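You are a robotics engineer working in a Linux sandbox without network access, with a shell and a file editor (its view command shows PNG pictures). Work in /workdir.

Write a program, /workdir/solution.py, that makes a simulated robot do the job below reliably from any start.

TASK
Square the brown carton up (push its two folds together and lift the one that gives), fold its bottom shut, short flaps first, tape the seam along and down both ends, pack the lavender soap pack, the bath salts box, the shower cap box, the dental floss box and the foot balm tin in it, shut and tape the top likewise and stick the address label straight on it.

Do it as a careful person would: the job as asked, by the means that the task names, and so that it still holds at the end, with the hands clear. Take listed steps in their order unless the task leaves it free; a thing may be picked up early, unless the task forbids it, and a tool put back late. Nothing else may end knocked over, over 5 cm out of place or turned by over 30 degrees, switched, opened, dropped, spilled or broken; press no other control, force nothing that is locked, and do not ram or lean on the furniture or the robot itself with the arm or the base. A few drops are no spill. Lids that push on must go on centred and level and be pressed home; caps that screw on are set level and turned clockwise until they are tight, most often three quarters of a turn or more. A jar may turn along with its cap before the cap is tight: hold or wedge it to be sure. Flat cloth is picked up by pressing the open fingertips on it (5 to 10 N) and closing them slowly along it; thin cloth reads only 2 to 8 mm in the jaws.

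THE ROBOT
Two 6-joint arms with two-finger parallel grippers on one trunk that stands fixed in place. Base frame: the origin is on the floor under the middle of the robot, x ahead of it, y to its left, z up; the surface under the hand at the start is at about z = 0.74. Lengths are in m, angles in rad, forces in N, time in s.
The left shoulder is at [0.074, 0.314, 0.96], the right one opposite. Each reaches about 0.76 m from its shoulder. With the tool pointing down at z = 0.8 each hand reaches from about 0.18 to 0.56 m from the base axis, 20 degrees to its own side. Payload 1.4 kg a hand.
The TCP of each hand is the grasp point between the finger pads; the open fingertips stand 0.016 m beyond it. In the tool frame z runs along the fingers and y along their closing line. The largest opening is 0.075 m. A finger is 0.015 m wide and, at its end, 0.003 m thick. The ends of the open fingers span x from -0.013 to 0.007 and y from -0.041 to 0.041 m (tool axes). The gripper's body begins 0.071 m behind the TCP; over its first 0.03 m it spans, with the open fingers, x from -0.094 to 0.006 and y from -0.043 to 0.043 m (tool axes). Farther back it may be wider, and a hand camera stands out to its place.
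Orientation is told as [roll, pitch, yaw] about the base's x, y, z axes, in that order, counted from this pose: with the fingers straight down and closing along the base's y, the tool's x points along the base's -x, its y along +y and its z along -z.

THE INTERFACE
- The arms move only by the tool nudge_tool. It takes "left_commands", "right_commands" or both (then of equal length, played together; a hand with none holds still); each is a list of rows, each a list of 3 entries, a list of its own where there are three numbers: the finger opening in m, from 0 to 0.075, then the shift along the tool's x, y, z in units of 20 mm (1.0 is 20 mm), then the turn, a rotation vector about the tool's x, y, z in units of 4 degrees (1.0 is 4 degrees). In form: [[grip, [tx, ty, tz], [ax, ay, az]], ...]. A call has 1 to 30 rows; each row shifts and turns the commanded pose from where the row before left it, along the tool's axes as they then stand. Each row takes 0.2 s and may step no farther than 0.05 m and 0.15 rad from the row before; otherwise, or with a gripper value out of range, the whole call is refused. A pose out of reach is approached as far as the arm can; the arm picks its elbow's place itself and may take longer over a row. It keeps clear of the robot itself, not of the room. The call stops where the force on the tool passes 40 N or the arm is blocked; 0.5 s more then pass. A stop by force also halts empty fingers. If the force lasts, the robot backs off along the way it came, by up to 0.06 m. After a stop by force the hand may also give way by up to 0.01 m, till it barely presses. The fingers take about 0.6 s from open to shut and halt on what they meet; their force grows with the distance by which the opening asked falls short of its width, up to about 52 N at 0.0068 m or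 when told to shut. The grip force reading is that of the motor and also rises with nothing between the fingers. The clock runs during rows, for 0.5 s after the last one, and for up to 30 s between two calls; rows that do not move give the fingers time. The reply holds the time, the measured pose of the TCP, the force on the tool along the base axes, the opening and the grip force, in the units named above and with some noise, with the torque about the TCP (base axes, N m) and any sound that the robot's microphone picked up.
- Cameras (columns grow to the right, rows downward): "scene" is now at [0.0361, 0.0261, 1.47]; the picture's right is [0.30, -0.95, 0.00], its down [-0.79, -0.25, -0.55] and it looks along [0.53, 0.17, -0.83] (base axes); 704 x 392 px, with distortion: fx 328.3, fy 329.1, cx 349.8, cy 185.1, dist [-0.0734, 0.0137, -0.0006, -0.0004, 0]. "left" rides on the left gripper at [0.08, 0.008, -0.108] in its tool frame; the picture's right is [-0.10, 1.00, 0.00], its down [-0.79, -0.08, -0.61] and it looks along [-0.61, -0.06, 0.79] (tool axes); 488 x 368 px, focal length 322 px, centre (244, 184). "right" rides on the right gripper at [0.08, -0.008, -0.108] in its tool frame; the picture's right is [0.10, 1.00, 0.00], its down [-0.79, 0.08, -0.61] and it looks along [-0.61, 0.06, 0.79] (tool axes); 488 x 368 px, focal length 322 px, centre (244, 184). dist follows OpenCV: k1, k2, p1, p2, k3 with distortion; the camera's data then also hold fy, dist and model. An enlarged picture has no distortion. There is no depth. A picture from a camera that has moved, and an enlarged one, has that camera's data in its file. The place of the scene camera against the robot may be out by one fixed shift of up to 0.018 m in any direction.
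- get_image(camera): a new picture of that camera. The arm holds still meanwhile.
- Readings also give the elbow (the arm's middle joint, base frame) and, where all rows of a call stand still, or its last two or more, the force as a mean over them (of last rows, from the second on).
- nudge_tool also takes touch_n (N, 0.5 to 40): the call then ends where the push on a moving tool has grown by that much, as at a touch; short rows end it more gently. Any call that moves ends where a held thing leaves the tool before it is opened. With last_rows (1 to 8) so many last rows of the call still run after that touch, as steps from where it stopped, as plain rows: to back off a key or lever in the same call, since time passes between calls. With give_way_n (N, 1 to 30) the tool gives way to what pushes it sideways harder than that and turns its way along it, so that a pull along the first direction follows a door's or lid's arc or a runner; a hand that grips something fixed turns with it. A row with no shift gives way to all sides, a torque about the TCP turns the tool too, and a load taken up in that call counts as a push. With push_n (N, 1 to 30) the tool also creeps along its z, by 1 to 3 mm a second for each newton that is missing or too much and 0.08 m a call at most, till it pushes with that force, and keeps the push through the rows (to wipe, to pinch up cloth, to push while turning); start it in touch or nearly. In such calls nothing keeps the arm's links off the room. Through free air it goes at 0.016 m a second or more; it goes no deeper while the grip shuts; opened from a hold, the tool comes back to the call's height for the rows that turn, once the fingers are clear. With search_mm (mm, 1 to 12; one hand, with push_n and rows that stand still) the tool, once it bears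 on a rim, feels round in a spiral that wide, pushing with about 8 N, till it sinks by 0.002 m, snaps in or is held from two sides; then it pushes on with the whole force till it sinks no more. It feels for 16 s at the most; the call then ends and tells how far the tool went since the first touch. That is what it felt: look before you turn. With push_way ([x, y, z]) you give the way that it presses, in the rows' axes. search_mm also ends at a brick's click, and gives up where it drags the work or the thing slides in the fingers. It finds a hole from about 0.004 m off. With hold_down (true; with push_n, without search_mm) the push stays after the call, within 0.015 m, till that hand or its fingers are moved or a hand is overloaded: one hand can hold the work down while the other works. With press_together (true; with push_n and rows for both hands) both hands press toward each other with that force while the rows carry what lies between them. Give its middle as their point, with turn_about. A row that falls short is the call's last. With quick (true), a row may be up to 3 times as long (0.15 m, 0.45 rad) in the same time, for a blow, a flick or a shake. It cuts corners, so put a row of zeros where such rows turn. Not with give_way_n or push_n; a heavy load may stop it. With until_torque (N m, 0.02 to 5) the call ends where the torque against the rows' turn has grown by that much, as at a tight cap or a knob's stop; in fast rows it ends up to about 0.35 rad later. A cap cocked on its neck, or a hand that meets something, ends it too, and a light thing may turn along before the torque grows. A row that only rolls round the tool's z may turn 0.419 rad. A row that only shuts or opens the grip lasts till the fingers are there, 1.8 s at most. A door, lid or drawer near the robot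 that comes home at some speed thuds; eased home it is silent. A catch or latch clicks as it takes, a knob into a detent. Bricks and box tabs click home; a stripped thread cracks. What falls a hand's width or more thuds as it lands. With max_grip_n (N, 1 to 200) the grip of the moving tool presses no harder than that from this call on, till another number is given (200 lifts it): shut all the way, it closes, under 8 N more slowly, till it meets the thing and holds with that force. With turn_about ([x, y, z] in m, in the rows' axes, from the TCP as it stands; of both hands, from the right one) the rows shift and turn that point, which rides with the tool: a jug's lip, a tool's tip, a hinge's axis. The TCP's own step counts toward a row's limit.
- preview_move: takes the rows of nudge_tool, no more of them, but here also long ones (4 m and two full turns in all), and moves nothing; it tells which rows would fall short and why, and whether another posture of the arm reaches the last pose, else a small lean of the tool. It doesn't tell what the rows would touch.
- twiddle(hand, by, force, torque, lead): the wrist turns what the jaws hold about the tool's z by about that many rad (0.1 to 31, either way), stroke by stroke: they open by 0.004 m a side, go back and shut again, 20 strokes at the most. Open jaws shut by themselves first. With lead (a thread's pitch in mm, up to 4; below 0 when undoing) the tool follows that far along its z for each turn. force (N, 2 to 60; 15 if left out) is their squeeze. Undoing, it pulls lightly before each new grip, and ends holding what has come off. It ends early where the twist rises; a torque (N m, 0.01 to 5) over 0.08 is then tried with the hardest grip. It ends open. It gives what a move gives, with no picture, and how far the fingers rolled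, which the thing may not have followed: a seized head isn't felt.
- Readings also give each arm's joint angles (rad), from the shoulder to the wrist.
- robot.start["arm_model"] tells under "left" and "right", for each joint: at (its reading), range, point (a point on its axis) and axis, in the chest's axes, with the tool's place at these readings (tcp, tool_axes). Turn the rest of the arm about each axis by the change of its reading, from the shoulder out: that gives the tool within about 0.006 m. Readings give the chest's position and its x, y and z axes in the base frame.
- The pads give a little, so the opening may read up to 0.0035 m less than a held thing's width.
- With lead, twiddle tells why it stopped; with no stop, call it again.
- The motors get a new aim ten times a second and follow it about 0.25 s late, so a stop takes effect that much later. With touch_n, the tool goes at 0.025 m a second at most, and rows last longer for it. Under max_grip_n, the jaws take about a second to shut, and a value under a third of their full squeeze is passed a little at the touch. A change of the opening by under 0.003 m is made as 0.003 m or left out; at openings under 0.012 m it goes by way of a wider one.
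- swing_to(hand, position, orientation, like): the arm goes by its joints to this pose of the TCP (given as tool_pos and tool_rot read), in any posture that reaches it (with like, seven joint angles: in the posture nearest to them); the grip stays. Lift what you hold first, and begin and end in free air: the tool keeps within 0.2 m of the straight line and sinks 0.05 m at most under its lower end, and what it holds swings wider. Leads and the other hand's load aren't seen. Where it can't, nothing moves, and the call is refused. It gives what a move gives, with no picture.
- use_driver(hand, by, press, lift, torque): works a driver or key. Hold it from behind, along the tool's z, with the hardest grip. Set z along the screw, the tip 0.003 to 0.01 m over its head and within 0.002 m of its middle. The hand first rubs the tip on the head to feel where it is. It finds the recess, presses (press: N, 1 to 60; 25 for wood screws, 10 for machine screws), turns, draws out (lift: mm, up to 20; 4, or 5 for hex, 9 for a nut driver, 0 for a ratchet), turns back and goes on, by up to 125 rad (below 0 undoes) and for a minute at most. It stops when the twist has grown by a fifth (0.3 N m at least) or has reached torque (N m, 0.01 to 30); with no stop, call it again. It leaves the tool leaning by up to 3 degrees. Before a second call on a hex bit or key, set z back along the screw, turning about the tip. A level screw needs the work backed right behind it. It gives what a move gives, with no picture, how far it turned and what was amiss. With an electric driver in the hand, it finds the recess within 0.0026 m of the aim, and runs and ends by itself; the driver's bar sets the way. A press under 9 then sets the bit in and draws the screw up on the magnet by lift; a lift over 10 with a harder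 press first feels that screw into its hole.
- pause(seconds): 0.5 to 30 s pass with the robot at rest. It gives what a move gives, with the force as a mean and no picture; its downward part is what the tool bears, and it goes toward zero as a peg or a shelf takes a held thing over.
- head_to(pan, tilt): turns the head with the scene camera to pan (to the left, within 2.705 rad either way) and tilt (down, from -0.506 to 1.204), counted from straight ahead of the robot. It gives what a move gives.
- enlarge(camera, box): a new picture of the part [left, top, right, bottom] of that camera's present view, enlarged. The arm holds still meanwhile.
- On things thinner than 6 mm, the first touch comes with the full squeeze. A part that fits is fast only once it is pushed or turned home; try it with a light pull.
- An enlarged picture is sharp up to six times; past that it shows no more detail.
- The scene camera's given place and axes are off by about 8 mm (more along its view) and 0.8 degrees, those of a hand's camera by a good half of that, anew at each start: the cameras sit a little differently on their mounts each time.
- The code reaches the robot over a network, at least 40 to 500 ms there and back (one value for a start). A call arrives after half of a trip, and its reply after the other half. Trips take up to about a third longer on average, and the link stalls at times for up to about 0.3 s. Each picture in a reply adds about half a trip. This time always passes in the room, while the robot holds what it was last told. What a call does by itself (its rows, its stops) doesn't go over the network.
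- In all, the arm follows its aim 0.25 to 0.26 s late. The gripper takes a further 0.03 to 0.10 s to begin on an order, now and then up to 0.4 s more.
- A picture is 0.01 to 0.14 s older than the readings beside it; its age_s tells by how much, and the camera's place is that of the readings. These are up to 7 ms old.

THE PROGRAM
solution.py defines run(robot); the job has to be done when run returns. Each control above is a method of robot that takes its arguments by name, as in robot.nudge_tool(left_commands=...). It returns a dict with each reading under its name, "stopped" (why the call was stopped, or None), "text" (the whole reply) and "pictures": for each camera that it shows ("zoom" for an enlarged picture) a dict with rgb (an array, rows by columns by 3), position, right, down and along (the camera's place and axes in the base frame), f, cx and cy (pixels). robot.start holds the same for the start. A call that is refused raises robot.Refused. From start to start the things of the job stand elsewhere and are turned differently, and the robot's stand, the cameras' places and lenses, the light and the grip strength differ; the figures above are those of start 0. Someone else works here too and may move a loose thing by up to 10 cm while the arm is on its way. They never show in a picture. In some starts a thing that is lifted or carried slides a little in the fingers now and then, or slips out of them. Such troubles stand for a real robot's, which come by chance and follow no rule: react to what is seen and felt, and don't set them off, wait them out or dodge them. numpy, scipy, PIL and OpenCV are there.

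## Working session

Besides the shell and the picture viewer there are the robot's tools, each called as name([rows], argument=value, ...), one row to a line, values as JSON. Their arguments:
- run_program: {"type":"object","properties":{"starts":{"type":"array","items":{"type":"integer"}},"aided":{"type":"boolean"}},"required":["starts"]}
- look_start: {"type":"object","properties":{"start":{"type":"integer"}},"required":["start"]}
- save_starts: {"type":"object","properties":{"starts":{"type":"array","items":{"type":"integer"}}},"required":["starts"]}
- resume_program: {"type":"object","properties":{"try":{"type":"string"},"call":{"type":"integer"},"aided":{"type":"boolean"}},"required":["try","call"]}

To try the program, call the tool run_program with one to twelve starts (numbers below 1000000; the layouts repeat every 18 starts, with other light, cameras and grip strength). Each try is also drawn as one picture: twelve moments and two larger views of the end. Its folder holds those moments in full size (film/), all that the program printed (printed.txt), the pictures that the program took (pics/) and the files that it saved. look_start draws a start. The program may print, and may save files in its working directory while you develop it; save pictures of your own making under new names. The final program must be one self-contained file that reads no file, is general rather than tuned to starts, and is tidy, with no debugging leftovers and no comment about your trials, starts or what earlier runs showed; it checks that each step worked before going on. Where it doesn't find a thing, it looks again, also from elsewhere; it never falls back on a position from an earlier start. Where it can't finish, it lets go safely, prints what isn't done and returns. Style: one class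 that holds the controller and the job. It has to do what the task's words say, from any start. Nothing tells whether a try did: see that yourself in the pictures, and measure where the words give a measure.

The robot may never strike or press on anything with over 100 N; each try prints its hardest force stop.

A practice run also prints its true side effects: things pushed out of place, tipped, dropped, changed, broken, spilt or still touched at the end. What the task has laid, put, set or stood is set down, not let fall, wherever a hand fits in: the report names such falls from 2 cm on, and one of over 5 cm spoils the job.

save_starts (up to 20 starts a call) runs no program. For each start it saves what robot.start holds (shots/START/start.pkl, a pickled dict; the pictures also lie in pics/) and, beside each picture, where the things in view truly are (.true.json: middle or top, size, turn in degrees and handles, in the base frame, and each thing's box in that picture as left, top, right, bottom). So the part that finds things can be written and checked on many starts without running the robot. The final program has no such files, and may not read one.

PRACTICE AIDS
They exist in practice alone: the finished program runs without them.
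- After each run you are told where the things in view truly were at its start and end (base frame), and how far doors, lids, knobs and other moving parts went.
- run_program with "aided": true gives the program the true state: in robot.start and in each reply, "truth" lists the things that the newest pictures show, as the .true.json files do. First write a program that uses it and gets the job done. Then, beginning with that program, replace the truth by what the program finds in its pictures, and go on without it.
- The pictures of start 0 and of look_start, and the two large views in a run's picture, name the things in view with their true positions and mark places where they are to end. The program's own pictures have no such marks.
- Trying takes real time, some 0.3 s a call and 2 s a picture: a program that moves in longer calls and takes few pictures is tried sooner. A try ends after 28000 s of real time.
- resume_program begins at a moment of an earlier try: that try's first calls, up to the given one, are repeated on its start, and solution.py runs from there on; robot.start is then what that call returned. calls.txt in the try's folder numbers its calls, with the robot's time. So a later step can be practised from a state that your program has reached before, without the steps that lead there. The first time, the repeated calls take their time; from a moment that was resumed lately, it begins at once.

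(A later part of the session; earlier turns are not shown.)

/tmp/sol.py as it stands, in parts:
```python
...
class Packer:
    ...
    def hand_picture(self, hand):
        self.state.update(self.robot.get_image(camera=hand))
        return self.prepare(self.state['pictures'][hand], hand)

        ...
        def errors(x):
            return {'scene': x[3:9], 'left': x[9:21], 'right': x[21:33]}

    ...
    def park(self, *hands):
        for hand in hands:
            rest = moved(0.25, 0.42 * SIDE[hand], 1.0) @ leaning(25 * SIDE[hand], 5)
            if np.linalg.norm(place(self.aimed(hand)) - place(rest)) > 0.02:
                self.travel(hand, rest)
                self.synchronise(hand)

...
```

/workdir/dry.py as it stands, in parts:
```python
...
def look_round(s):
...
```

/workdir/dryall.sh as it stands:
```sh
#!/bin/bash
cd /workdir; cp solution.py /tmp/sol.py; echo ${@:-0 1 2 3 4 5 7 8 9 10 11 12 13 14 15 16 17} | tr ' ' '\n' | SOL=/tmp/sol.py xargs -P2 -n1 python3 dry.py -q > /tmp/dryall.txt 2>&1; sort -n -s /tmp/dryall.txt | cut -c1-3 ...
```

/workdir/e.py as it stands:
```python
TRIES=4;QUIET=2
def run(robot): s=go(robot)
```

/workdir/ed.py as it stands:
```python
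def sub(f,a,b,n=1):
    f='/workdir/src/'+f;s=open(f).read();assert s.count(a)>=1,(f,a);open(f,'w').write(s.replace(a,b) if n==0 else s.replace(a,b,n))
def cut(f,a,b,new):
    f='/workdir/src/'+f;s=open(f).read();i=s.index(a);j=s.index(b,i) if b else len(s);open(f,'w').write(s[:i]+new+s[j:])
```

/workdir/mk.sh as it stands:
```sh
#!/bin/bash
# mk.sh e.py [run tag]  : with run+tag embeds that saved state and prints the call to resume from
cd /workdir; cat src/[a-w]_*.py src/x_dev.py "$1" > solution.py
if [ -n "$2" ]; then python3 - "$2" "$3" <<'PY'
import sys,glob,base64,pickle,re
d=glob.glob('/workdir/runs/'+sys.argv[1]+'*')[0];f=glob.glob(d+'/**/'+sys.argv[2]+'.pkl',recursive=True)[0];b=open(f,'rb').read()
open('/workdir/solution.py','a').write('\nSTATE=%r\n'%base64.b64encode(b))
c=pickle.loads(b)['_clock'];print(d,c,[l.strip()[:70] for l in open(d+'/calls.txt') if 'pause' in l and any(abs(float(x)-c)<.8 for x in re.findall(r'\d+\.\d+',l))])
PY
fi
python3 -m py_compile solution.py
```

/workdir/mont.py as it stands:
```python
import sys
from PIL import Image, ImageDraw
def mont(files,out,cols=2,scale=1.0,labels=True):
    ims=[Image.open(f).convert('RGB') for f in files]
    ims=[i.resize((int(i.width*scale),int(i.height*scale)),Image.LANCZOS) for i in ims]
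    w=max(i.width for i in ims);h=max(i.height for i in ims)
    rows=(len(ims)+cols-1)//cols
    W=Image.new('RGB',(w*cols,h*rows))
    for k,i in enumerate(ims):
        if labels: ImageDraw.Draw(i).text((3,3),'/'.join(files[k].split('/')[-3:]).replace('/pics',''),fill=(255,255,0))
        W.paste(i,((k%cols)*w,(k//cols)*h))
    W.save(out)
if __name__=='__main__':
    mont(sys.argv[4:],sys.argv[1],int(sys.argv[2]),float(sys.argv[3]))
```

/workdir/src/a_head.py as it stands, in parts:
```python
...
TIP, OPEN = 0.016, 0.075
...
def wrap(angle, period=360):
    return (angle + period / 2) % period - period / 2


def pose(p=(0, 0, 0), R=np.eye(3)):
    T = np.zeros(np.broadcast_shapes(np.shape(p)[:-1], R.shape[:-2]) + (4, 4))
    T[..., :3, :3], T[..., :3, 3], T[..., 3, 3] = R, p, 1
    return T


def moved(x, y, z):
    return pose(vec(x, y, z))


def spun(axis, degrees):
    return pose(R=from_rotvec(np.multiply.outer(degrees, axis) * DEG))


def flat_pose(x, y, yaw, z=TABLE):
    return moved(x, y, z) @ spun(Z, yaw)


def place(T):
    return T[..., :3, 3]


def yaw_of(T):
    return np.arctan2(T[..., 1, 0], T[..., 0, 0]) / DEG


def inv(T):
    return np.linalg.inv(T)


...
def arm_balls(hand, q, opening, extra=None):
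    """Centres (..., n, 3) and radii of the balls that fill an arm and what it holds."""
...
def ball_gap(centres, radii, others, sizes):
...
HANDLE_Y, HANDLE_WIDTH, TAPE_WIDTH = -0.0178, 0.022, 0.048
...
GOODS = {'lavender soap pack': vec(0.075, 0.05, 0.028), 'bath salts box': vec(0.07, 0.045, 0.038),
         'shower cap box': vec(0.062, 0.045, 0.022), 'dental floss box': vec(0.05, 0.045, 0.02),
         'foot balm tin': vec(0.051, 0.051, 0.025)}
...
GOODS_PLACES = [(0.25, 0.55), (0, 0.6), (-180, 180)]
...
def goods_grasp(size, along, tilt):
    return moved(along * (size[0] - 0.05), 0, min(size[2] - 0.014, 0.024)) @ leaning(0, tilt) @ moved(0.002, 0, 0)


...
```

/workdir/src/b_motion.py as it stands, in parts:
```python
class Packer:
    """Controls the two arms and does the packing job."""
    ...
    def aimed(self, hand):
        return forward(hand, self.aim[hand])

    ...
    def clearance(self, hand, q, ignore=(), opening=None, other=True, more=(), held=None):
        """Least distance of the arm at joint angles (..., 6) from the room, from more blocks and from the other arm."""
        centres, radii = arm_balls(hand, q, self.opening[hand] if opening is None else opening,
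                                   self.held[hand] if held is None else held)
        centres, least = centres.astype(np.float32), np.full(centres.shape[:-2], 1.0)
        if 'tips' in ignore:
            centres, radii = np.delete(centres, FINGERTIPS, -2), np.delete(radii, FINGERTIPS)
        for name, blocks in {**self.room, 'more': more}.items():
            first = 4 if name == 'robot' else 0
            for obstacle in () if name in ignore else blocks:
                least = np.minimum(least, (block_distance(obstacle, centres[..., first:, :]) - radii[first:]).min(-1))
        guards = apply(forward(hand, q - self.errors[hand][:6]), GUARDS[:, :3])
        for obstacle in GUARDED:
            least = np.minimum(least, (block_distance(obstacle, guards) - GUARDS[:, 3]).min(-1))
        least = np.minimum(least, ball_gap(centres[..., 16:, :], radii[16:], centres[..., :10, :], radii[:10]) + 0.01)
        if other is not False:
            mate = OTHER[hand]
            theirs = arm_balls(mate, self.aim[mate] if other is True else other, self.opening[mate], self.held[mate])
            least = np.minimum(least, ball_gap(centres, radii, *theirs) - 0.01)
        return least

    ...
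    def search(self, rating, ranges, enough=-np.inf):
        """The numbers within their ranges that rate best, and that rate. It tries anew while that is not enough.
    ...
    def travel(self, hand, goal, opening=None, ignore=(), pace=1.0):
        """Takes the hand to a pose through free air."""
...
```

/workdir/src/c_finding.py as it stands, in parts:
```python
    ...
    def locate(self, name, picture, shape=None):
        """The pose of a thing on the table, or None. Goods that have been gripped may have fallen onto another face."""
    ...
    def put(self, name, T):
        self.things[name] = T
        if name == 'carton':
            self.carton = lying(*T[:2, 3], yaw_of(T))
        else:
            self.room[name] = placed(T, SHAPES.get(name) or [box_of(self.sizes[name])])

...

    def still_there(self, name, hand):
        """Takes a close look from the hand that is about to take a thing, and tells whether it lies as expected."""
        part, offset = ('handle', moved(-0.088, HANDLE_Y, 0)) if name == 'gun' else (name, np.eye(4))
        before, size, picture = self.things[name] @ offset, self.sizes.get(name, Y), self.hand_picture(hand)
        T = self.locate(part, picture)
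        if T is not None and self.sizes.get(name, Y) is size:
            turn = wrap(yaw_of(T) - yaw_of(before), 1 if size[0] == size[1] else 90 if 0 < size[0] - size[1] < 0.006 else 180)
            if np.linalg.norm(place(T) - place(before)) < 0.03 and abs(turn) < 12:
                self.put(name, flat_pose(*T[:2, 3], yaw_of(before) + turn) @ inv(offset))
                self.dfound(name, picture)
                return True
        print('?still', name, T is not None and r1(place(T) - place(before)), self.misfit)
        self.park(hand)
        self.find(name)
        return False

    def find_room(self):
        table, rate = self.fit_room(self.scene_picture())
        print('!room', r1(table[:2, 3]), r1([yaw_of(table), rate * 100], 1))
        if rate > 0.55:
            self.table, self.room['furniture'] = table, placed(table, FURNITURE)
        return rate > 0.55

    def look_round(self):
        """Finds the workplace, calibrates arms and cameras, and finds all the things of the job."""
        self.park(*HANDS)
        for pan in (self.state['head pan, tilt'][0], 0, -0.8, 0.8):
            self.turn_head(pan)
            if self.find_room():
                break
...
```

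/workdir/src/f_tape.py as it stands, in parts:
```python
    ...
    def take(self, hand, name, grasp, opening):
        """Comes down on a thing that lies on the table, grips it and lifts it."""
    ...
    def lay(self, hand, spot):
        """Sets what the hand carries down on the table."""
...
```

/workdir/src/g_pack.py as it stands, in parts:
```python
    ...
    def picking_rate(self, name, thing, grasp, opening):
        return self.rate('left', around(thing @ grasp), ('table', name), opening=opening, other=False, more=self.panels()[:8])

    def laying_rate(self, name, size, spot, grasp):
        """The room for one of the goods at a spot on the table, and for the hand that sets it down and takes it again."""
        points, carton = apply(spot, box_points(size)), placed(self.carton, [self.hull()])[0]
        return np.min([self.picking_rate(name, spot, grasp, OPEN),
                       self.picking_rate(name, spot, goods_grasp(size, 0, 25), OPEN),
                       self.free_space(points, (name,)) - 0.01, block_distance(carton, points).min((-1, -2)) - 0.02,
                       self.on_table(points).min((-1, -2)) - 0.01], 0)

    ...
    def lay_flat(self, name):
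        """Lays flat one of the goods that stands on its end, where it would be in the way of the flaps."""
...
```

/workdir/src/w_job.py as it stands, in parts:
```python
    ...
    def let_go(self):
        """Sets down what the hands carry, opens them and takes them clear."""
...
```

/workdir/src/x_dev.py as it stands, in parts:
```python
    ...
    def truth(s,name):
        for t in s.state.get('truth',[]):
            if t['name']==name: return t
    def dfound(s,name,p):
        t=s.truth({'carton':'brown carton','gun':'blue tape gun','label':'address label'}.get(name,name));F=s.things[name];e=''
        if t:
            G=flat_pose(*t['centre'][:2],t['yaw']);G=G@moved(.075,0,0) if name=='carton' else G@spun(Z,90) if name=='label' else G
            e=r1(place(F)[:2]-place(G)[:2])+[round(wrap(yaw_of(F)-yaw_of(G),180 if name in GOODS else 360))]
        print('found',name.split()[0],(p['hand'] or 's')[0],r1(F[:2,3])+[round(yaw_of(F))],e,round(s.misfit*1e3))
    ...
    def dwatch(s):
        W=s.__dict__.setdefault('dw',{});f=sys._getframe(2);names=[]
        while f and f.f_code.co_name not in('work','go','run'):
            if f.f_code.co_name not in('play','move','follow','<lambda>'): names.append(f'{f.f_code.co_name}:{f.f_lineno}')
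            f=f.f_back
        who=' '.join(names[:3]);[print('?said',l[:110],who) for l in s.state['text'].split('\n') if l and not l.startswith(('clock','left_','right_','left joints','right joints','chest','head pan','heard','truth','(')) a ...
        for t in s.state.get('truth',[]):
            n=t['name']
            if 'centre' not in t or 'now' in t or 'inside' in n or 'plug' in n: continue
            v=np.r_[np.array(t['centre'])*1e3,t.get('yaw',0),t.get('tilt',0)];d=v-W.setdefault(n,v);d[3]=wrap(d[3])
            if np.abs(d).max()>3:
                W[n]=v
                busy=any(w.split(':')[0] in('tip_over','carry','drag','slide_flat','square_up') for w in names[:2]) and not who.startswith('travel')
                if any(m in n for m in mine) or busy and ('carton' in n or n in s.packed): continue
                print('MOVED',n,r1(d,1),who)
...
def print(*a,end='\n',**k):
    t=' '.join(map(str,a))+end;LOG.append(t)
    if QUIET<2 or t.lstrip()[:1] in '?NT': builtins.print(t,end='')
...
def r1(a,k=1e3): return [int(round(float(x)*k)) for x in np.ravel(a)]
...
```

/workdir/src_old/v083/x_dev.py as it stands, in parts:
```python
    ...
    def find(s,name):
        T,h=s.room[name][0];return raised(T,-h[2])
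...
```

```bash
cd /workdir && cat > /tmp/p.py <<'E'
from ed import *
sub('b_motion.py','''        centres, radii = arm_balls(hand, q, self.opening[hand] if opening is None else opening,
                                   self.held[hand] if held is None else held)
''','''        shape = self.opening[hand] if opening is None else opening, self.held[hand] if held is None else held
        centres, radii = arm_balls(hand, q, *shape)
''')
sub('b_motion.py','''            theirs = arm_balls(mate, self.aim[mate] if other is True else other, self.opening[mate], self.held[mate])
            least = np.minimum(least, ball_gap(centres, radii, *theirs) - 0.01)
''','''            other = self.aim[mate] if other is True else other
            truly = ball_gap(centres, radii, *arm_balls(mate, other, self.opening[mate], self.held[mate]))
            as_read = ball_gap(*arm_balls(hand, q - self.errors[hand][:6], shape[0]),
                               *arm_balls(mate, other - self.errors[mate][:6], self.opening[mate]))
            least = np.minimum(least, np.minimum(truly, as_read + 0.002) - 0.01)
''')
sub('x_dev.py',"'heard','truth','(')","'heard','truth','(','stops so far')")
E
PYTHONPATH=. python3 /tmp/p.py; grep -h '^!cal' runs/117_start*/log.txt | sed 's/, /,/g; s/^!cal \[[^]]*\]//' | cut -c1-170; grep -h '?said' runs/117_start*/log.txt | grep 'stops so' | head -2
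cat > e_t.py <<'E'
QUIET=0
def run(robot):
    s=Packer(robot);s.look_round();s.dfirst=0
    for name in ('lavender soap pack','shower cap box','bath salts box'):
      try:
        size,thing=GOODS[name],s.find(name)
        def upended(turn): return spun(Z, 180 * (turn > 0)) @ moved(0, -size[2] / 2, size[0] / 2) @ pose(R=np.column_stack([-Z, -X, Y]))
        def rating(turn,tilt,*spot):
            g=goods_grasp(size,-.6,tilt)
            return np.minimum(s.picking_rate(name,thing@spun(Z,180*(turn>0)),g,OPEN),s.laying_rate(name,size,flat_pose(*spot),upended(turn)@g))
        (turn,tilt,*spot),rate=s.search(rating,[(-1,1),(35,47)]+GOODS_PLACES,.005);print('stand',name,r1([rate]))
        if rate<0: continue
        F=spun(Z,180*(turn>0));s.take('left',name,F@goods_grasp(size,-.6,tilt),OPEN);s.lay('left',flat_pose(*spot)@upended(turn)@inv(F));s.park('left')
        s.find(name);print(s.truth(name)['centre'],s.truth(name)['tilt'],s.sizes[name])
        for _ in range(3):
            if s.sizes[name][2]>.055: s.lay_flat(name);s.find(name);print(s.truth(name)['centre'],s.truth(name)['tilt'],s.sizes[name])
      except Trouble as t: print('?',t);s.let_go()
E
./mk.sh e_t.py
```

```text
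 [417,-187] -103.3 [4,-5,-2,2,-6,-10,-2,13,-10,-39,-33,-86,-1,0,0,-1,0,2,4,-9,1,-33,24,-30,-3,0,-5,0,1,1]
 [440,-176] -82.0 [2,5,-3,-12,-4,23,-36,16,8,42,-21,-66,0,4,-4,-1,4,5,14,3,4,-26,-2,20,-10,1,3,-1,-3,0]
 [521,-206] -85.5 [5,-7,-1,-5,-6,-5,13,8,-4,9,43,29,4,3,6,7,6,3,-3,6,2,0,-11,-34,-1,-6,-9,-4,-1,-1]
 [333,-160] -94.2 [-18,5,12,0,4,-20,24,9,6,-2,-7,-29,1,4,-1,2,3,3,-32,2,20,63,-17,-42,4,3,0,-1,7,4]
 [357,-194] -95.1 [-7,1,-7,4,0,6,-28,25,-4,96,14,-15,2,-4,1,8,2,2,-1,7,9,-2,-17,71,-2,2,0,-7,-4,-1]
 [319,-180] -97.7 [18,-5,-9,0,-6,-19,17,10,-4,-53,11,13,-2,-1,6,-2,1,1,-12,3,2,-18,-9,15,0,-2,3,-1,-3,-2]
 [392,-53] -77.8 [-5,2,7,-10,3,-7,0,3,4,-8,-10,-30,1,-1,9,-3,2,2,-26,-1,6,24,-23,12,3,0,2,-7,1,1]
 [491,-216] -111.1 [-1,0,-1,-1,-7,-11,2,-2,14,17,-3,27,-4,0,-3,2,1,1,-29,-1,9,30,-15,16,2,5,-11,-3,3,2]
 [523,-113] 6.4 [-15,-2,8,3,-4,-10,9,12,-6,-15,-18,-65,-5,-2,-2,-2,-10,-6,-7,7,-2,27,34,-28,1,4,-1,3,5,3]
 [395,-121] -73.4 [-12,-5,2,-3,2,0,-5,-6,10,-2,42,-12,0,-1,-6,-7,-3,-2,19,0,-6,-25,21,25,-2,-6,-3,-1,-3,-1]
 [462,-55] -114.3 [1,1,-6,4,-2,-17,11,5,-2,-18,13,-4,-1,-1,-7,-1,3,3,-13,3,7,2,12,44,-7,0,5,-7,-6,-3]
?said stops so far: 1 grip:801 release:2128 let_go:2671
?said stops so far: 1 let_go:2674
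```

run_program(starts=[13,0], aided=true)

```text
start 13: the program ran to its end; ended at 184 s after 99 calls; force stops 0; side effects: none; picture: runs/119_start13/film.png
truly, at the start (base frame, m): brown carton middle [0.428, -0.11, 0.742], turned -103.0 degrees; lavender soap pack middle [0.347, 0.072, 0.754], turned 123.0 degrees; brown carton inside top [0.384, -0.099, 0.818], turned -103.0 degrees; bath salts box middle [0.486, 0.066, 0.759], turned -7.0 degrees; shower cap box middle [0.446, 0.258, 0.751], turned -111.0 degrees; dental floss box middle [0.29, 0.272, 0.75], turned -25.0 degrees; foot balm tin middle [0.385, 0.172, 0.752], turned -78.0 degrees; address label middle [0.665, -0.236, 0.815], turned -117.0 degrees; brown carton front bottom flap middle [0.341, -0.089, 0.742], turned to 0.0 degrees (shut 90.0, open 0.0); brown carton left bottom flap middle [0.353, -0.056, 0.748], turned to 0.0 degrees (shut 90.0, open 0.0); brown carton back bottom flap middle [0.307, -0.235, 0.751], turned to 0.0 degrees (shut 90.0, open 0.0); brown carton left wall middle [0.436, -0.075, 0.748], turned to 2.0 degrees (shut 90.0, open 0.0); brown carton back wall middle [0.394, -0.256, 0.751], turned to 178.0 degrees (shut 90.0, open 0.0); brown carton left top flap middle [0.518, -0.095, 0.748], turned to 0.0 degrees (shut 90.0, open 0.0); brown carton front top flap middle [0.514, -0.13, 0.742], turned to 0.0 degrees (shut 90.0, open 0.0); brown carton back top flap middle [0.48, -0.276, 0.751], turned to 0.0 degrees (shut 90.0, open 0.0)
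truly, at the end (base frame, m): brown carton middle [0.428, -0.11, 0.742], turned -103.0 degrees; lavender soap pack middle [0.362, 0.339, 0.777], turned 141.0 degrees; brown carton inside top [0.384, -0.099, 0.818], turned -103.0 degrees; bath salts box middle [0.486, 0.066, 0.759], turned -7.0 degrees; shower cap box middle [0.451, 0.252, 0.751], turned -157.0 degrees; dental floss box middle [0.29, 0.272, 0.75], turned -25.0 degrees; foot balm tin middle [0.385, 0.172, 0.752], turned -78.0 degrees; address label middle [0.665, -0.236, 0.815], turned -117.0 degrees; brown carton right bottom flap middle [0.303, -0.27, 0.744], turned to -0.0 degrees (shut 90.0, open 0.0); wall lamp plug middle [0.548, 0.462, 1.122], turned -90.0 degrees; brown carton back bottom flap middle [0.307, -0.235, 0.751], turned to 0.0 degrees (shut 90.0, open 0.0); brown carton right wall middle [0.386, -0.29, 0.744], turned to 2.0 degrees (shut 90.0, open 0.0); brown carton back wall middle [0.394, -0.256, 0.751], turned to 178.0 degrees (shut 90.0, open 0.0); blue tape gun middle [0.461, -0.53, 0.769], turned -10.0 degrees; brown carton back top flap middle [0.48, -0.276, 0.751], turned to 0.0 degrees (shut 90.0, open 0.0); brown carton front bottom flap middle [0.341, -0.089, 0.742], turned to 0.0 degrees (shut 90.0, open 0.0)
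truly, parts that move: brown carton front bottom flap turns from 90 (shut) to 0 (open) degrees: 0 at the start, 0 to 0 on the way, 0 at the end; brown carton left bottom flap turns from 90 (shut) to 0 (open) degrees: 0 at the start, 0 to 0 on the way, 0 at the end; brown carton back bottom flap turns from 90 (shut) to 0 (open) degrees: 0 at the start, 0 to 0 on the way, 0 at the end; brown carton left wall turns from 90 (shut) to 0 (open) degrees: 2 at the start, 2 to 2 on the way, 2 at the end; brown carton back wall turns from 90 (shut) to 0 (open) degrees: 178 at the start, 178 to 178 on the way, 178 at the end; brown carton left top flap turns from 90 (shut) to 0 (open) degrees: 0 at the start, 0 to 0 on the way, 0 at the end; brown carton front top flap turns from 90 (shut) to 0 (open) degrees: 0 at the start, 0 to 0 on the way, 0 at the end; brown carton back top flap turns from 90 (shut) to 0 (open) degrees: 0 at the start, 0 to 0 on the way, 0 at the end
!room [558, 57] [0, 97]
found carton s [411, -181, -102] [0, 2, 1] 8
!cal [99, 101, 101, 100, 97, 97, 99, 97, 99, 86, 101, 92, 102, 99] [418, -188] -103.4 [4, -6, -2, 1, -6, -11, -1, 15, -12, -40, -32, -87, -1, 0, 1, -1, -1, 1, 1, -8, 1, -32, 24, -32, -3, 0, -5, 0, 0, 0]
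!room [563, 48] [0, 94]
found gun s [468, -534, -11] [7, -4, -1] 7
found label s [672, -242, -27] [7, -6, 0] 6
found lavender s [354, 66, -57] [7, -6, 0] 18
found bath s [493, 60, -8] [7, -6, -1] 15
found shower s [454, 252, -111] [8, -6, 0] 12
found dental s [299, 267, 156] [9, -5, 1] 24
found foot s [393, 166, 15] [8, -6, -87] 17
found lavender s [354, 66, -57] [7, -6, 0] 16
stand lavender soap pack [19]
found lavender l [356, 72, -57] [9, 0, 0] 24
?face lavender soap pack [50, 28, 75] [85, 85, 51, 28]
found lavender s [370, 333, -129] [8, -6, -90] 28
[0.362, 0.339, 0.777] 90 [0.05  0.028 0.075]
!flat lavender soap pack [  0.39  35.     0.39   0.39 -32.49] [13]
?still lavender soap pack False 0.0989349197471764
found lavender s [370, 333, -129] [8, -6, -90] 26
? the lavender soap pack has been moved
found shower s [454, 252, -111] [8, -6, 0] 8
stand shower cap box [14]
found shower l [453, 250, -112] [7, -8, -1] 31
?face shower cap box [45, 22, 62] [81, 81, 105, 17]
found shower s [326, 102, -42] [7, -5, -17] 17
[0.319, 0.107, 0.771] 90 [0.045 0.022 0.062]
!flat shower cap box [ 0.69 46.8   0.47  0.25 22.27] [23]
~ [2, 1, 0, 1, 0, 3]found shower l [328, 105, -43] [9, -2, -18] 47
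MOVED shower cap box [-1, 0, 0, -103, 0] grip:802 take:2120 lay_flat:2541
found shower s [458, 246, -158] [7, -6, -1] 11
[0.451, 0.252, 0.751] 0 [0.062 0.045 0.022]
found bath s [493, 60, 172] [7, -6, -1] 14
stand bath salts box [16]
?still bath salts box False 0.06287867342129387
found bath s [493, 60, 172] [7, -6, -1] 14
? the bath salts box has been moved

start 0: the program ran to its end; ended at 173 s after 93 calls; force stops 0; side effects: none; picture: runs/119_start0/film.png
truly, at the start (base frame, m): lavender soap pack middle [0.359, 0.228, 0.754], turned 113.0 degrees; brown carton inside top [0.49, 0.038, 0.818], turned -108.0 degrees; bath salts box middle [0.518, 0.205, 0.759], turned 156.0 degrees; shower cap box middle [0.473, 0.339, 0.751], turned -20.0 degrees; dental floss box middle [0.552, 0.435, 0.75], turned 173.0 degrees; foot balm tin middle [0.433, 0.469, 0.752], turned 113.0 degrees; brown carton back bottom flap middle [0.401, -0.091, 0.751], turned to 0.0 degrees (shut 90.0, open 0.0); brown carton front bottom flap middle [0.447, 0.051, 0.742], turned to 0.0 degrees (shut 90.0, open 0.0); brown carton back wall middle [0.486, -0.119, 0.751], turned to 178.0 degrees (shut 90.0, open 0.0); brown carton left bottom flap middle [0.462, 0.084, 0.748], turned to 0.0 degrees (shut 90.0, open 0.0); brown carton left wall middle [0.543, 0.057, 0.748], turned to 2.0 degrees (shut 90.0, open 0.0); brown carton back top flap middle [0.57, -0.146, 0.751], turned to 0.0 degrees (shut 90.0, open 0.0); wall lamp plug middle [0.598, 0.612, 1.122], turned -90.0 degrees; brown carton front top flap middle [0.616, -0.004, 0.742], turned to 0.0 degrees (shut 90.0, open 0.0); blue tape gun middle [0.476, -0.358, 0.769], turned 10.0 degrees; brown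 carton left top flap middle [0.624, 0.031, 0.748], turned to 0.0 degrees (shut 90.0, open 0.0)
truly, at the end (base frame, m): brown carton middle [0.532, 0.024, 0.742], turned -108.0 degrees; lavender soap pack middle [0.381, 0.258, 0.777], turned -6.0 degrees; brown carton inside top [0.49, 0.038, 0.818], turned -108.0 degrees; bath salts box middle [0.518, 0.205, 0.759], turned 156.0 degrees; shower cap box middle [0.461, 0.337, 0.751], turned -40.0 degrees; dental floss box middle [0.552, 0.435, 0.75], turned 173.0 degrees; foot balm tin middle [0.433, 0.469, 0.752], turned 113.0 degrees; address label middle [0.709, -0.209, 0.815], turned -85.0 degrees; blue tape gun middle [0.476, -0.358, 0.769], turned 10.0 degrees; wall lamp plug middle [0.598, 0.612, 1.122], turned -90.0 degrees; brown carton right bottom flap middle [0.394, -0.126, 0.744], turned to -0.0 degrees (shut 90.0, open 0.0); brown carton right wall middle [0.475, -0.152, 0.744], turned to 2.0 degrees (shut 90.0, open 0.0); brown carton back bottom flap middle [0.401, -0.091, 0.751], turned to 0.0 degrees (shut 90.0, open 0.0)
truly, parts that move: brown carton back bottom flap turns from 90 (shut) to 0 (open) degrees: 0 at the start, 0 to 0 on the way, 0 at the end; brown carton front bottom flap turns from 90 (shut) to 0 (open) degrees: 0 at the start, 0 to 0 on the way, 0 at the end; brown carton back wall turns from 90 (shut) to 0 (open) degrees: 178 at the start, 178 to 178 on the way, 178 at the end; brown carton left bottom flap turns from 90 (shut) to 0 (open) degrees: 0 at the start, 0 to 0 on the way, 0 at the end; brown carton left wall turns from 90 (shut) to 0 (open) degrees: 2 at the start, 2 to 2 on the way, 2 at the end; brown carton back top flap turns from 90 (shut) to 0 (open)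 degrees: 0 at the start, 0 to 0 on the way, 0 at the end; brown carton front top flap turns from 90 (shut) to 0 (open) degrees: 0 at the start, 0 to 0 on the way, 0 at the end; brown carton left top flap turns from 90 (shut) to 0 (open) degrees: 0 at the start, 0 to 0 on the way, 0 at the end
!room [598, 203] [0, 82]
found carton s [506, -45, -107]  6
!cal [99, 100, 100, 101, 102, 99, 100, 94, 85, 98, 99, 68, 98, 99] [500, -51] -108.2 [0, -4, -9, 0, -1, -9, 6, 7, 6, 20, -4, -21, 3, 0, -7, -2, 0, 0, 1, 11, 0, 33, 19, -25, -3, 3, 1, -3, 3, 2]
!room [597, 198] [0, 92]
found gun s [466, -359, 9] [-10, -1, -1] 12
found label s [699, -213, 4] [-10, -4, -1] 6
found lavender s [350, 225, -68] [-9, -3, -1] 21
found bath s [509, 201, -25] [-9, -4, -1] 19
found shower s [465, 336, 161] [-8, -3, 1] 22
found dental s [544, 432, -5] [-8, -3, 2] 26
found foot s [425, 466, -165] [-8, -3, 82] 17
found lavender s [350, 225, 112] [-9, -3, -1] 17
stand lavender soap pack [46]
found lavender l [348, 232, 113] [-11, 4, 0] 25
?face lavender soap pack [50, 28, 75] [78, 78, 110, 25]
found lavender s [373, 255, 160] [-8, -3, -14] 25
[0.381, 0.258, 0.777] 90 [0.05  0.028 0.075]
!flat lavender soap pack [ -0.41  43.31   0.37   0.25 -59.75] [46]
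?still lavender soap pack False 0.10633116455894256
found lavender s [373, 255, 160] [-8, -3, -14] 25
? the lavender soap pack has been moved
found shower s [464, 336, -20] [-9, -3, 0] 14
stand shower cap box [32]
found shower l [460, 340, -20] [-13, 1, 0] 34
?face shower cap box [45, 22, 62] [100, 100, 43, 21]
found shower s [365, 366, -143] [-9, -3, 9] 21
[0.374, 0.369, 0.771] 90 [0.045 0.022 0.062]
!flat shower cap box [  0.73  47.     0.45   0.34 -40.04] [32]
found shower l [365, 368, -141] [-9, -1, 11] 26
MOVED shower cap box [-2, -2, 0, -161, 0] grip:802 take:2120 lay_flat:2541
found shower s [453, 334, -39] [-8, -3, 1] 14
[0.461, 0.337, 0.751] 0 [0.062 0.045 0.022]
found bath s [509, 201, -25] [-9, -4, -1] 14
stand bath salts box [-12]
```

```bash
cd /workdir && ls runs/119_start13/pics/*left.png runs/119_start0/pics/*left.png | tr '\n' ' '; python3 mont.py v/a.png 4 0.6 $(ls runs/119_start13/pics/*left.png | tail -4) $(ls runs/119_start0/pics/*left.png | tail -4)
```

```text
runs/119_start0/pics/000_left.png runs/119_start0/pics/015_left.png runs/119_start0/pics/017_left.png runs/119_start0/pics/019_left.png runs/119_start0/pics/022_left.png runs/119_start0/pics/024_left.png runs/119_start0/pics/027_left.png runs/119_start0/pics/057_left.png runs/119_start0/pics/075_left.png runs/119_start0/pics/085_left.png runs/119_start0/pics/101_left.png runs/119_start13/pics/000_left.png runs/119_start13/pics/015_left.png runs/119_start13/pics/017_left.png runs/119_start13/pics/020_left.png runs/119_start13/pics/023_left.png runs/119_start13/pics/025_left.png runs/119_start13/pics/027_left.png runs/119_start13/pics/057_left.png runs/119_start13/pics/075_left.png runs/119_start13/pics/085_left.png runs/119_start13/pics/102_left.png runs/119_start13/pics/118_left.png 
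```

View /workdir/v/a.png

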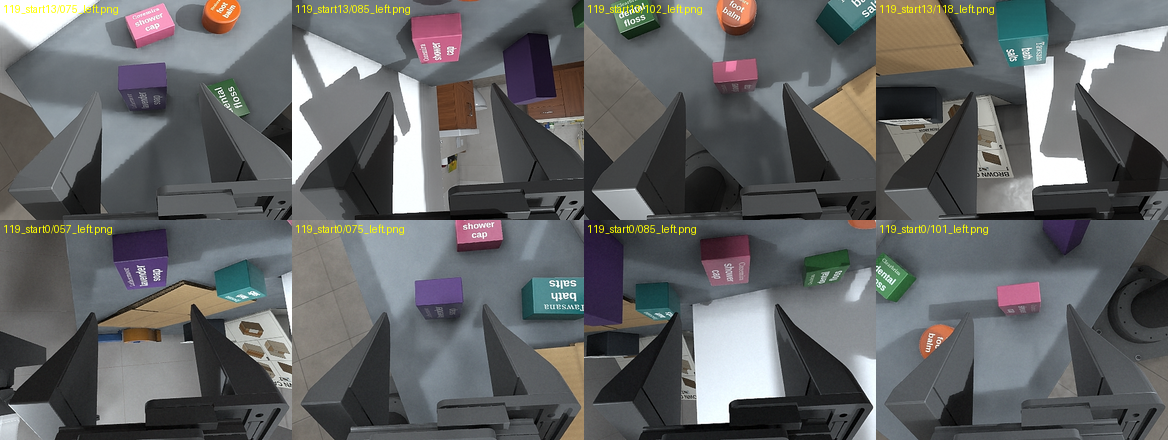

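```bash
cd /workdir && cat > /tmp/p.py <<'E'
from ed import *
cut('c_finding.py',"    def still_there(self, name, hand):","    def find_room(self):",'''    def still_there(self, name, hand):
        """Takes a close look from the hand that is about to take a thing, and tells whether it lies as expected.

        Where that look does not show one of the goods well, the hand makes way for the scene camera and comes back.
        """
        part, offset = ('handle', moved(-0.088, HANDLE_Y, 0)) if name == 'gun' else (name, np.eye(4))
        before, size, hover = self.things[name] @ offset, self.sizes.get(name, Y), self.aimed(hand)

        def accepted(T, leeway):
            if T is None or self.sizes.get(name, Y) is not size:
                return False
            turn = wrap(yaw_of(T) - yaw_of(before), 1 if size[0] == size[1] else 90 if 0 < size[0] - size[1] < 0.006 else 180)
            if np.linalg.norm(place(T) - place(before)) > leeway or abs(turn) > 12:
                return False
            self.put(name, flat_pose(*T[:2, 3], yaw_of(before) + turn) @ inv(offset))
            return True

        picture = self.hand_picture(hand)
        if accepted(close := self.locate(part, picture), 0.03):
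            self.dfound(name, picture)
            return True
        print('?still', name, close is not None and r1(place(close) - place(before)), self.misfit)
        self.park(hand)
        if accepted(self.find(name) @ offset, 0.008) and close is None and name in GOODS:
            self.travel(hand, hover)
            return True
        return False

''')
E
PYTHONPATH=. python3 /tmp/p.py; ./mk.sh e.py; ./dryall.sh 17 13 8 2 2>&1 | cut -c1-250
```

```text
2 calls 490 cpu 172 drags 10 gaps 1 
8 calls 480 cpu 148 drags 10 gaps 2 
13 calls 475 cpu 141 drags 9 gaps 0 
17 calls 509 cpu 253 drags 11 gaps 5 
```

run_program(starts=[71,67,80,72,74,79,81,69,70,77,82,75], aided=true)

```text
start 71: the program ran to its end; ended at 1651 s after 736 calls; force stops 0; side effects: none; picture: runs/120_start71/film.png
truly, at the start (base frame, m): brown carton middle [0.325, -0.104, 0.742], turned -97.0 degrees; lavender soap pack middle [0.288, 0.191, 0.754], turned -162.0 degrees; brown carton inside top [0.281, -0.099, 0.818], turned -97.0 degrees; bath salts box middle [0.364, 0.092, 0.759], turned -103.0 degrees; shower cap box middle [0.446, 0.114, 0.751], turned -127.0 degrees; dental floss box middle [0.268, 0.339, 0.75], turned 151.0 degrees; foot balm tin middle [0.399, 0.204, 0.752], turned -50.0 degrees; address label middle [0.574, -0.249, 0.815], turned -71.0 degrees; brown carton front top flap middle [0.414, -0.115, 0.742], turned to 0.0 degrees (shut 90.0, open 0.0); brown carton back wall middle [0.308, -0.253, 0.751], turned to 178.0 degrees (shut 90.0, open 0.0); brown carton back top flap middle [0.396, -0.264, 0.751], turned to 0.0 degrees (shut 90.0, open 0.0); brown carton left wall middle [0.329, -0.07, 0.748], turned to 2.0 degrees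 (shut 90.0, open 0.0); brown carton left top flap middle [0.414, -0.079, 0.748], turned to 0.0 degrees (shut 90.0, open 0.0); brown carton front bottom flap middle [0.237, -0.094, 0.742], turned to 0.0 degrees (shut 90.0, open 0.0); brown carton back bottom flap middle [0.22, -0.243, 0.751], turned to 0.0 degrees (shut 90.0, open 0.0); brown carton left bottom flap middle [0.245, -0.06, 0.748], turned to 0.0 degrees (shut 90.0, open 0.0)
truly, at the end (base frame, m): brown carton middle [0.409, -0.08, 0.792], turned 146.0 degrees; address label middle [0.44, -0.046, 0.845], turned -124.0 degrees; blue tape gun middle [0.41, -0.468, 0.769], turned 6.0 degrees; brown carton front top flap middle [0.43, -0.049, 0.843], turned to 90.2 degrees (shut 90.0, open 0.0)
truly, parts that move: brown carton front top flap turns from 90 (shut) to 0 (open) degrees: 0 at the start, -2.5 to 90.3 on the way, 90.2 at the end; brown carton back wall turns from 90 (shut) to 0 (open) degrees: 178 at the start, 45 to 178 on the way, 89.5 at the end; brown carton back top flap turns from 90 (shut) to 0 (open) degrees: 0 at the start, -3.1 to 90.3 on the way, 90.3 at the end; brown carton left wall turns from 90 (shut) to 0 (open) degrees: 2 at the start, 2 to 135 on the way, 90.5 at the end; brown carton left top flap turns from 90 (shut) to 0 (open) degrees: 0 at the start, -21.1 to 134.5 on the way, 90 at the end; brown carton front bottom flap turns from 90 (shut) to 0 (open) degrees: 0 at the start, -8.7 to 90.5 on the way, 90 at the end; brown carton back bottom flap turns from 90 (shut) to 0 (open) degrees: 0 at the start, -85.3 to 90.4 on the way, 90 at the end; brown carton left bottom flap turns from 90 (shut) to 0 (open) degrees: 0 at the start, -5.9 to 157.1 on the way, 89.7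 at the end
The carton is packed, taped and labelled.

start 67: the program ran to its end; ended at 1503 s after 711 calls; force stops 0; side effects: none; picture: runs/120_start67/film.png
truly, at the start (base frame, m): brown carton middle [0.428, -0.11, 0.742], turned -103.0 degrees; lavender soap pack middle [0.347, 0.072, 0.754], turned 123.0 degrees; brown carton inside top [0.384, -0.099, 0.818], turned -103.0 degrees; bath salts box middle [0.486, 0.066, 0.759], turned -7.0 degrees; shower cap box middle [0.446, 0.258, 0.751], turned -111.0 degrees; dental floss box middle [0.29, 0.272, 0.75], turned -25.0 degrees; foot balm tin middle [0.385, 0.172, 0.752], turned -78.0 degrees; address label middle [0.665, -0.236, 0.815], turned -117.0 degrees; brown carton left bottom flap middle [0.353, -0.056, 0.748], turned to 0.0 degrees (shut 90.0, open 0.0); brown carton back bottom flap middle [0.307, -0.235, 0.751], turned to 0.0 degrees (shut 90.0, open 0.0); brown carton front bottom flap middle [0.341, -0.089, 0.742], turned to 0.0 degrees (shut 90.0, open 0.0); brown carton left wall middle [0.436, -0.075, 0.748], turned to 2.0 degrees (shut 90.0, open 0.0); brown carton back wall middle [0.394, -0.256, 0.751], turned to 178.0 degrees (shut 90.0, open 0.0); brown carton back top flap middle [0.48, -0.276, 0.751], turned to 0.0 degrees (shut 90.0, open 0.0); brown carton front top flap middle [0.514, -0.13, 0.742], turned to 0.0 degrees (shut 90.0, open 0.0); brown carton left top flap middle [0.518, -0.095, 0.748], turned to 0.0 degrees (shut 90.0, open 0.0)
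truly, at the end (base frame, m): brown carton middle [0.363, -0.253, 0.792], turned 129.0 degrees; address label middle [0.448, -0.189, 0.845], turned -140.0 degrees; brown carton front top flap middle [0.393, -0.229, 0.843], turned to 90.2 degrees (shut 90.0, open 0.0); brown carton left top flap middle [0.47, -0.263, 0.839], turned to 90.0 degrees (shut 90.0, open 0.0); brown carton right top flap middle [0.377, -0.148, 0.839], turned to 90.0 degrees (shut 90.0, open 0.0); blue tape gun middle [0.451, -0.526, 0.769], turned -10.0 degrees; brown carton left wall middle [0.493, -0.293, 0.792], turned to 90.4 degrees (shut 90.0, open 0.0); brown carton back top flap middle [0.454, -0.182, 0.843], turned to 90.3 degrees (shut 90.0, open 0.0); brown carton front bottom flap middle [0.393, -0.229, 0.742], turned to 90.0 degrees (shut 90.0, open 0.0); brown carton right wall middle [0.353, -0.118, 0.792], turned to 90.4 degrees (shut 90.0, open 0.0); brown carton back wall middle [0.483, -0.158, 0.792], turned to 89.6 degrees (shut 90.0, open 0.0)
truly, parts that move: brown carton left bottom flap turns from 90 (shut) to 0 (open) degrees: 0 at the start, -0.1 to 155.8 on the way, 89.7 at the end; brown carton back bottom flap turns from 90 (shut) to 0 (open) degrees: 0 at the start, -85.8 to 90.4 on the way, 90 at the end; brown carton front bottom flap turns from 90 (shut) to 0 (open) degrees: 0 at the start, -12.7 to 90.4 on the way, 90 at the end; brown carton left wall turns from 90 (shut) to 0 (open) degrees: 2 at the start, 2 to 135 on the way, 90.4 at the end; brown carton back wall turns from 90 (shut) to 0 (open) degrees: 178 at the start, 45 to 178 on the way, 89.6 at the end; brown carton back top flap turns from 90 (shut) to 0 (open) degrees: 0 at the start,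 -2 to 90.3 on the way, 90.3 at the end; brown carton front top flap turns from 90 (shut) to 0 (open) degrees: 0 at the start, -2.5 to 90.3 on the way, 90.2 at the end; brown carton left top flap turns from 90 (shut) to 0 (open) degrees: 0 at the start, -20.3 to 134.4 on the way, 90 at the end
?still dental floss box False 0.0970665883358877
The carton is packed, taped and labelled.

start 80: the program ran to its end; ended at 528 s after 251 calls; force stops 0; side effects: pc carton left bottom is still touched; pc carton front bottom is still touched; picture: runs/120_start80/film.png
truly, at the start (base frame, m): brown carton middle [0.451, -0.115, 0.742], turned 7.0 degrees; lavender soap pack middle [0.319, 0.248, 0.754], turned -105.0 degrees; brown carton inside top [0.456, -0.159, 0.818], turned 7.0 degrees; bath salts box middle [0.408, 0.332, 0.759], turned -54.0 degrees; shower cap box middle [0.413, 0.115, 0.751], turned 127.0 degrees; dental floss box middle [0.465, 0.225, 0.75], turned -3.0 degrees; foot balm tin middle [0.546, 0.294, 0.752], turned -44.0 degrees; address label middle [0.753, -0.276, 0.815], turned -83.0 degrees; wall lamp plug middle [0.598, 0.512, 1.122], turned -90.0 degrees; blue tape gun middle [0.533, -0.349, 0.769], turned -3.0 degrees; brown carton left bottom flap middle [0.426, -0.204, 0.748], turned to 0.0 degrees (shut 90.0, open 0.0); brown carton front bottom flap middle [0.461, -0.203, 0.742], turned to 0.0 degrees (shut 90.0, open 0.0); brown carton left wall middle [0.416, -0.119, 0.748], turned to 2.0 degrees (shut 90.0, open 0.0)
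truly, at the end (base frame, m): brown carton middle [0.435, -0.125, 0.867], turned -9.0 degrees; lavender soap pack middle [0.319, 0.248, 0.754], turned -105.0 degrees; bath salts box middle [0.408, 0.332, 0.759], turned -54.0 degrees; shower cap box middle [0.414, 0.121, 0.751], turned 129.0 degrees; dental floss box middle [0.465, 0.225, 0.75], turned -3.0 degrees; foot balm tin middle [0.546, 0.294, 0.752], turned -44.0 degrees; address label middle [0.753, -0.276, 0.815], turned -83.0 degrees; brown carton front bottom flap middle [0.435, -0.125, 0.955], turned to 0.6 degrees (shut 90.0, open 0.0); brown carton left bottom flap middle [0.381, -0.054, 0.951], turned to 0.7 degrees (shut 90.0, open 0.0); brown carton left wall middle [0.381, -0.054, 0.867], turned to 51.8 degrees (shut 90.0, open 0.0); brown carton back bottom flap middle [0.551, 0.013, 0.936], turned to -61.0 degrees (shut 90.0, open 0.0); brown carton back wall middle [0.546, -0.02, 0.866], turned to 128.2 degrees (shut 90.0, open 0.0); brown carton left top flap middle [0.381, -0.054, 0.782], turned to -0.4 degrees (shut 90.0, open 0.0); brown carton front top flap middle [0.435, -0.125, 0.778], turned to -0.0 degrees (shut 90.0, open 0.0); brown carton right bottom flap middle [0.597, -0.088, 0.951], turned to 7.3 degrees (shut 90.0, open 0.0); brown carton right wall middle [0.601, -0.091, 0.867], turned to 51.8 degrees (shut 90.0, open 0.0)
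truly, parts that move: brown carton left bottom flap turns from 90 (shut) to 0 (open) degrees: 0 at the start, -2.3 to 8.3 on the way, 0.7 at the end; brown carton front bottom flap turns from 90 (shut) to 0 (open) degrees: 0 at the start, -9.5 to 2.9 on the way, 0.6 at the end; brown carton left wall turns from 90 (shut) to 0 (open) degrees: 2 at the start, 2 to 135 on the way, 51.8 at the end; brown carton front top flap turns from 90 (shut) to 0 (open) degrees: 0 at the start, -1 to 5.5 on the way, -0 at the end; brown carton back top flap turns from 90 (shut) to 0 (open) degrees: 0 at the start, -0.9 to 0.2 on the way, -0.4 at the end; brown carton left top flap turns from 90 (shut) to 0 (open) degrees: 0 at the start, -0.4 to 0 on the way, -0.4 at the end; brown carton right top flap turns from 90 (shut) to 0 (open) degrees: -0 at the start, -0 to 1.2 on the way, 0.9 at the end; brown carton back wall turns from 90 (shut) to 0 (open) degrees: 178 at the start, 45 to 178 on the way, 128.2 at the end
? step 2 the back flap has not come up square_up:1651 raise_flap:1523
?look again 0.008215462594103483
?look again 0.08605854703642699
?look again 0.0856726466033515
? step 3 the carton does not stand as it should fold_short_flaps:1745 look_over:1418
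?look again 0.0856726466033515
?look again 0.08676558398147674
?look again 0.08819032592186243
? step 3 the carton has been moved fold_short_flaps:1721 confirm:1308
?look again 0.08819032592186243
?look again 0.07568602107014459
?look again 0.07482062874859069
? step 3 the carton has been moved fold_short_flaps:1721 confirm:1308
?look again 0.07482062874859069
?look again 0.06933952278534289
?look again 0.06904967612356559
? step 3 the carton has been moved fold_short_flaps:1721 confirm:1308

start 72: the program ran to its end; ended at 1489 s after 703 calls; force stops 0; side effects: none; picture: runs/120_start72/film.png
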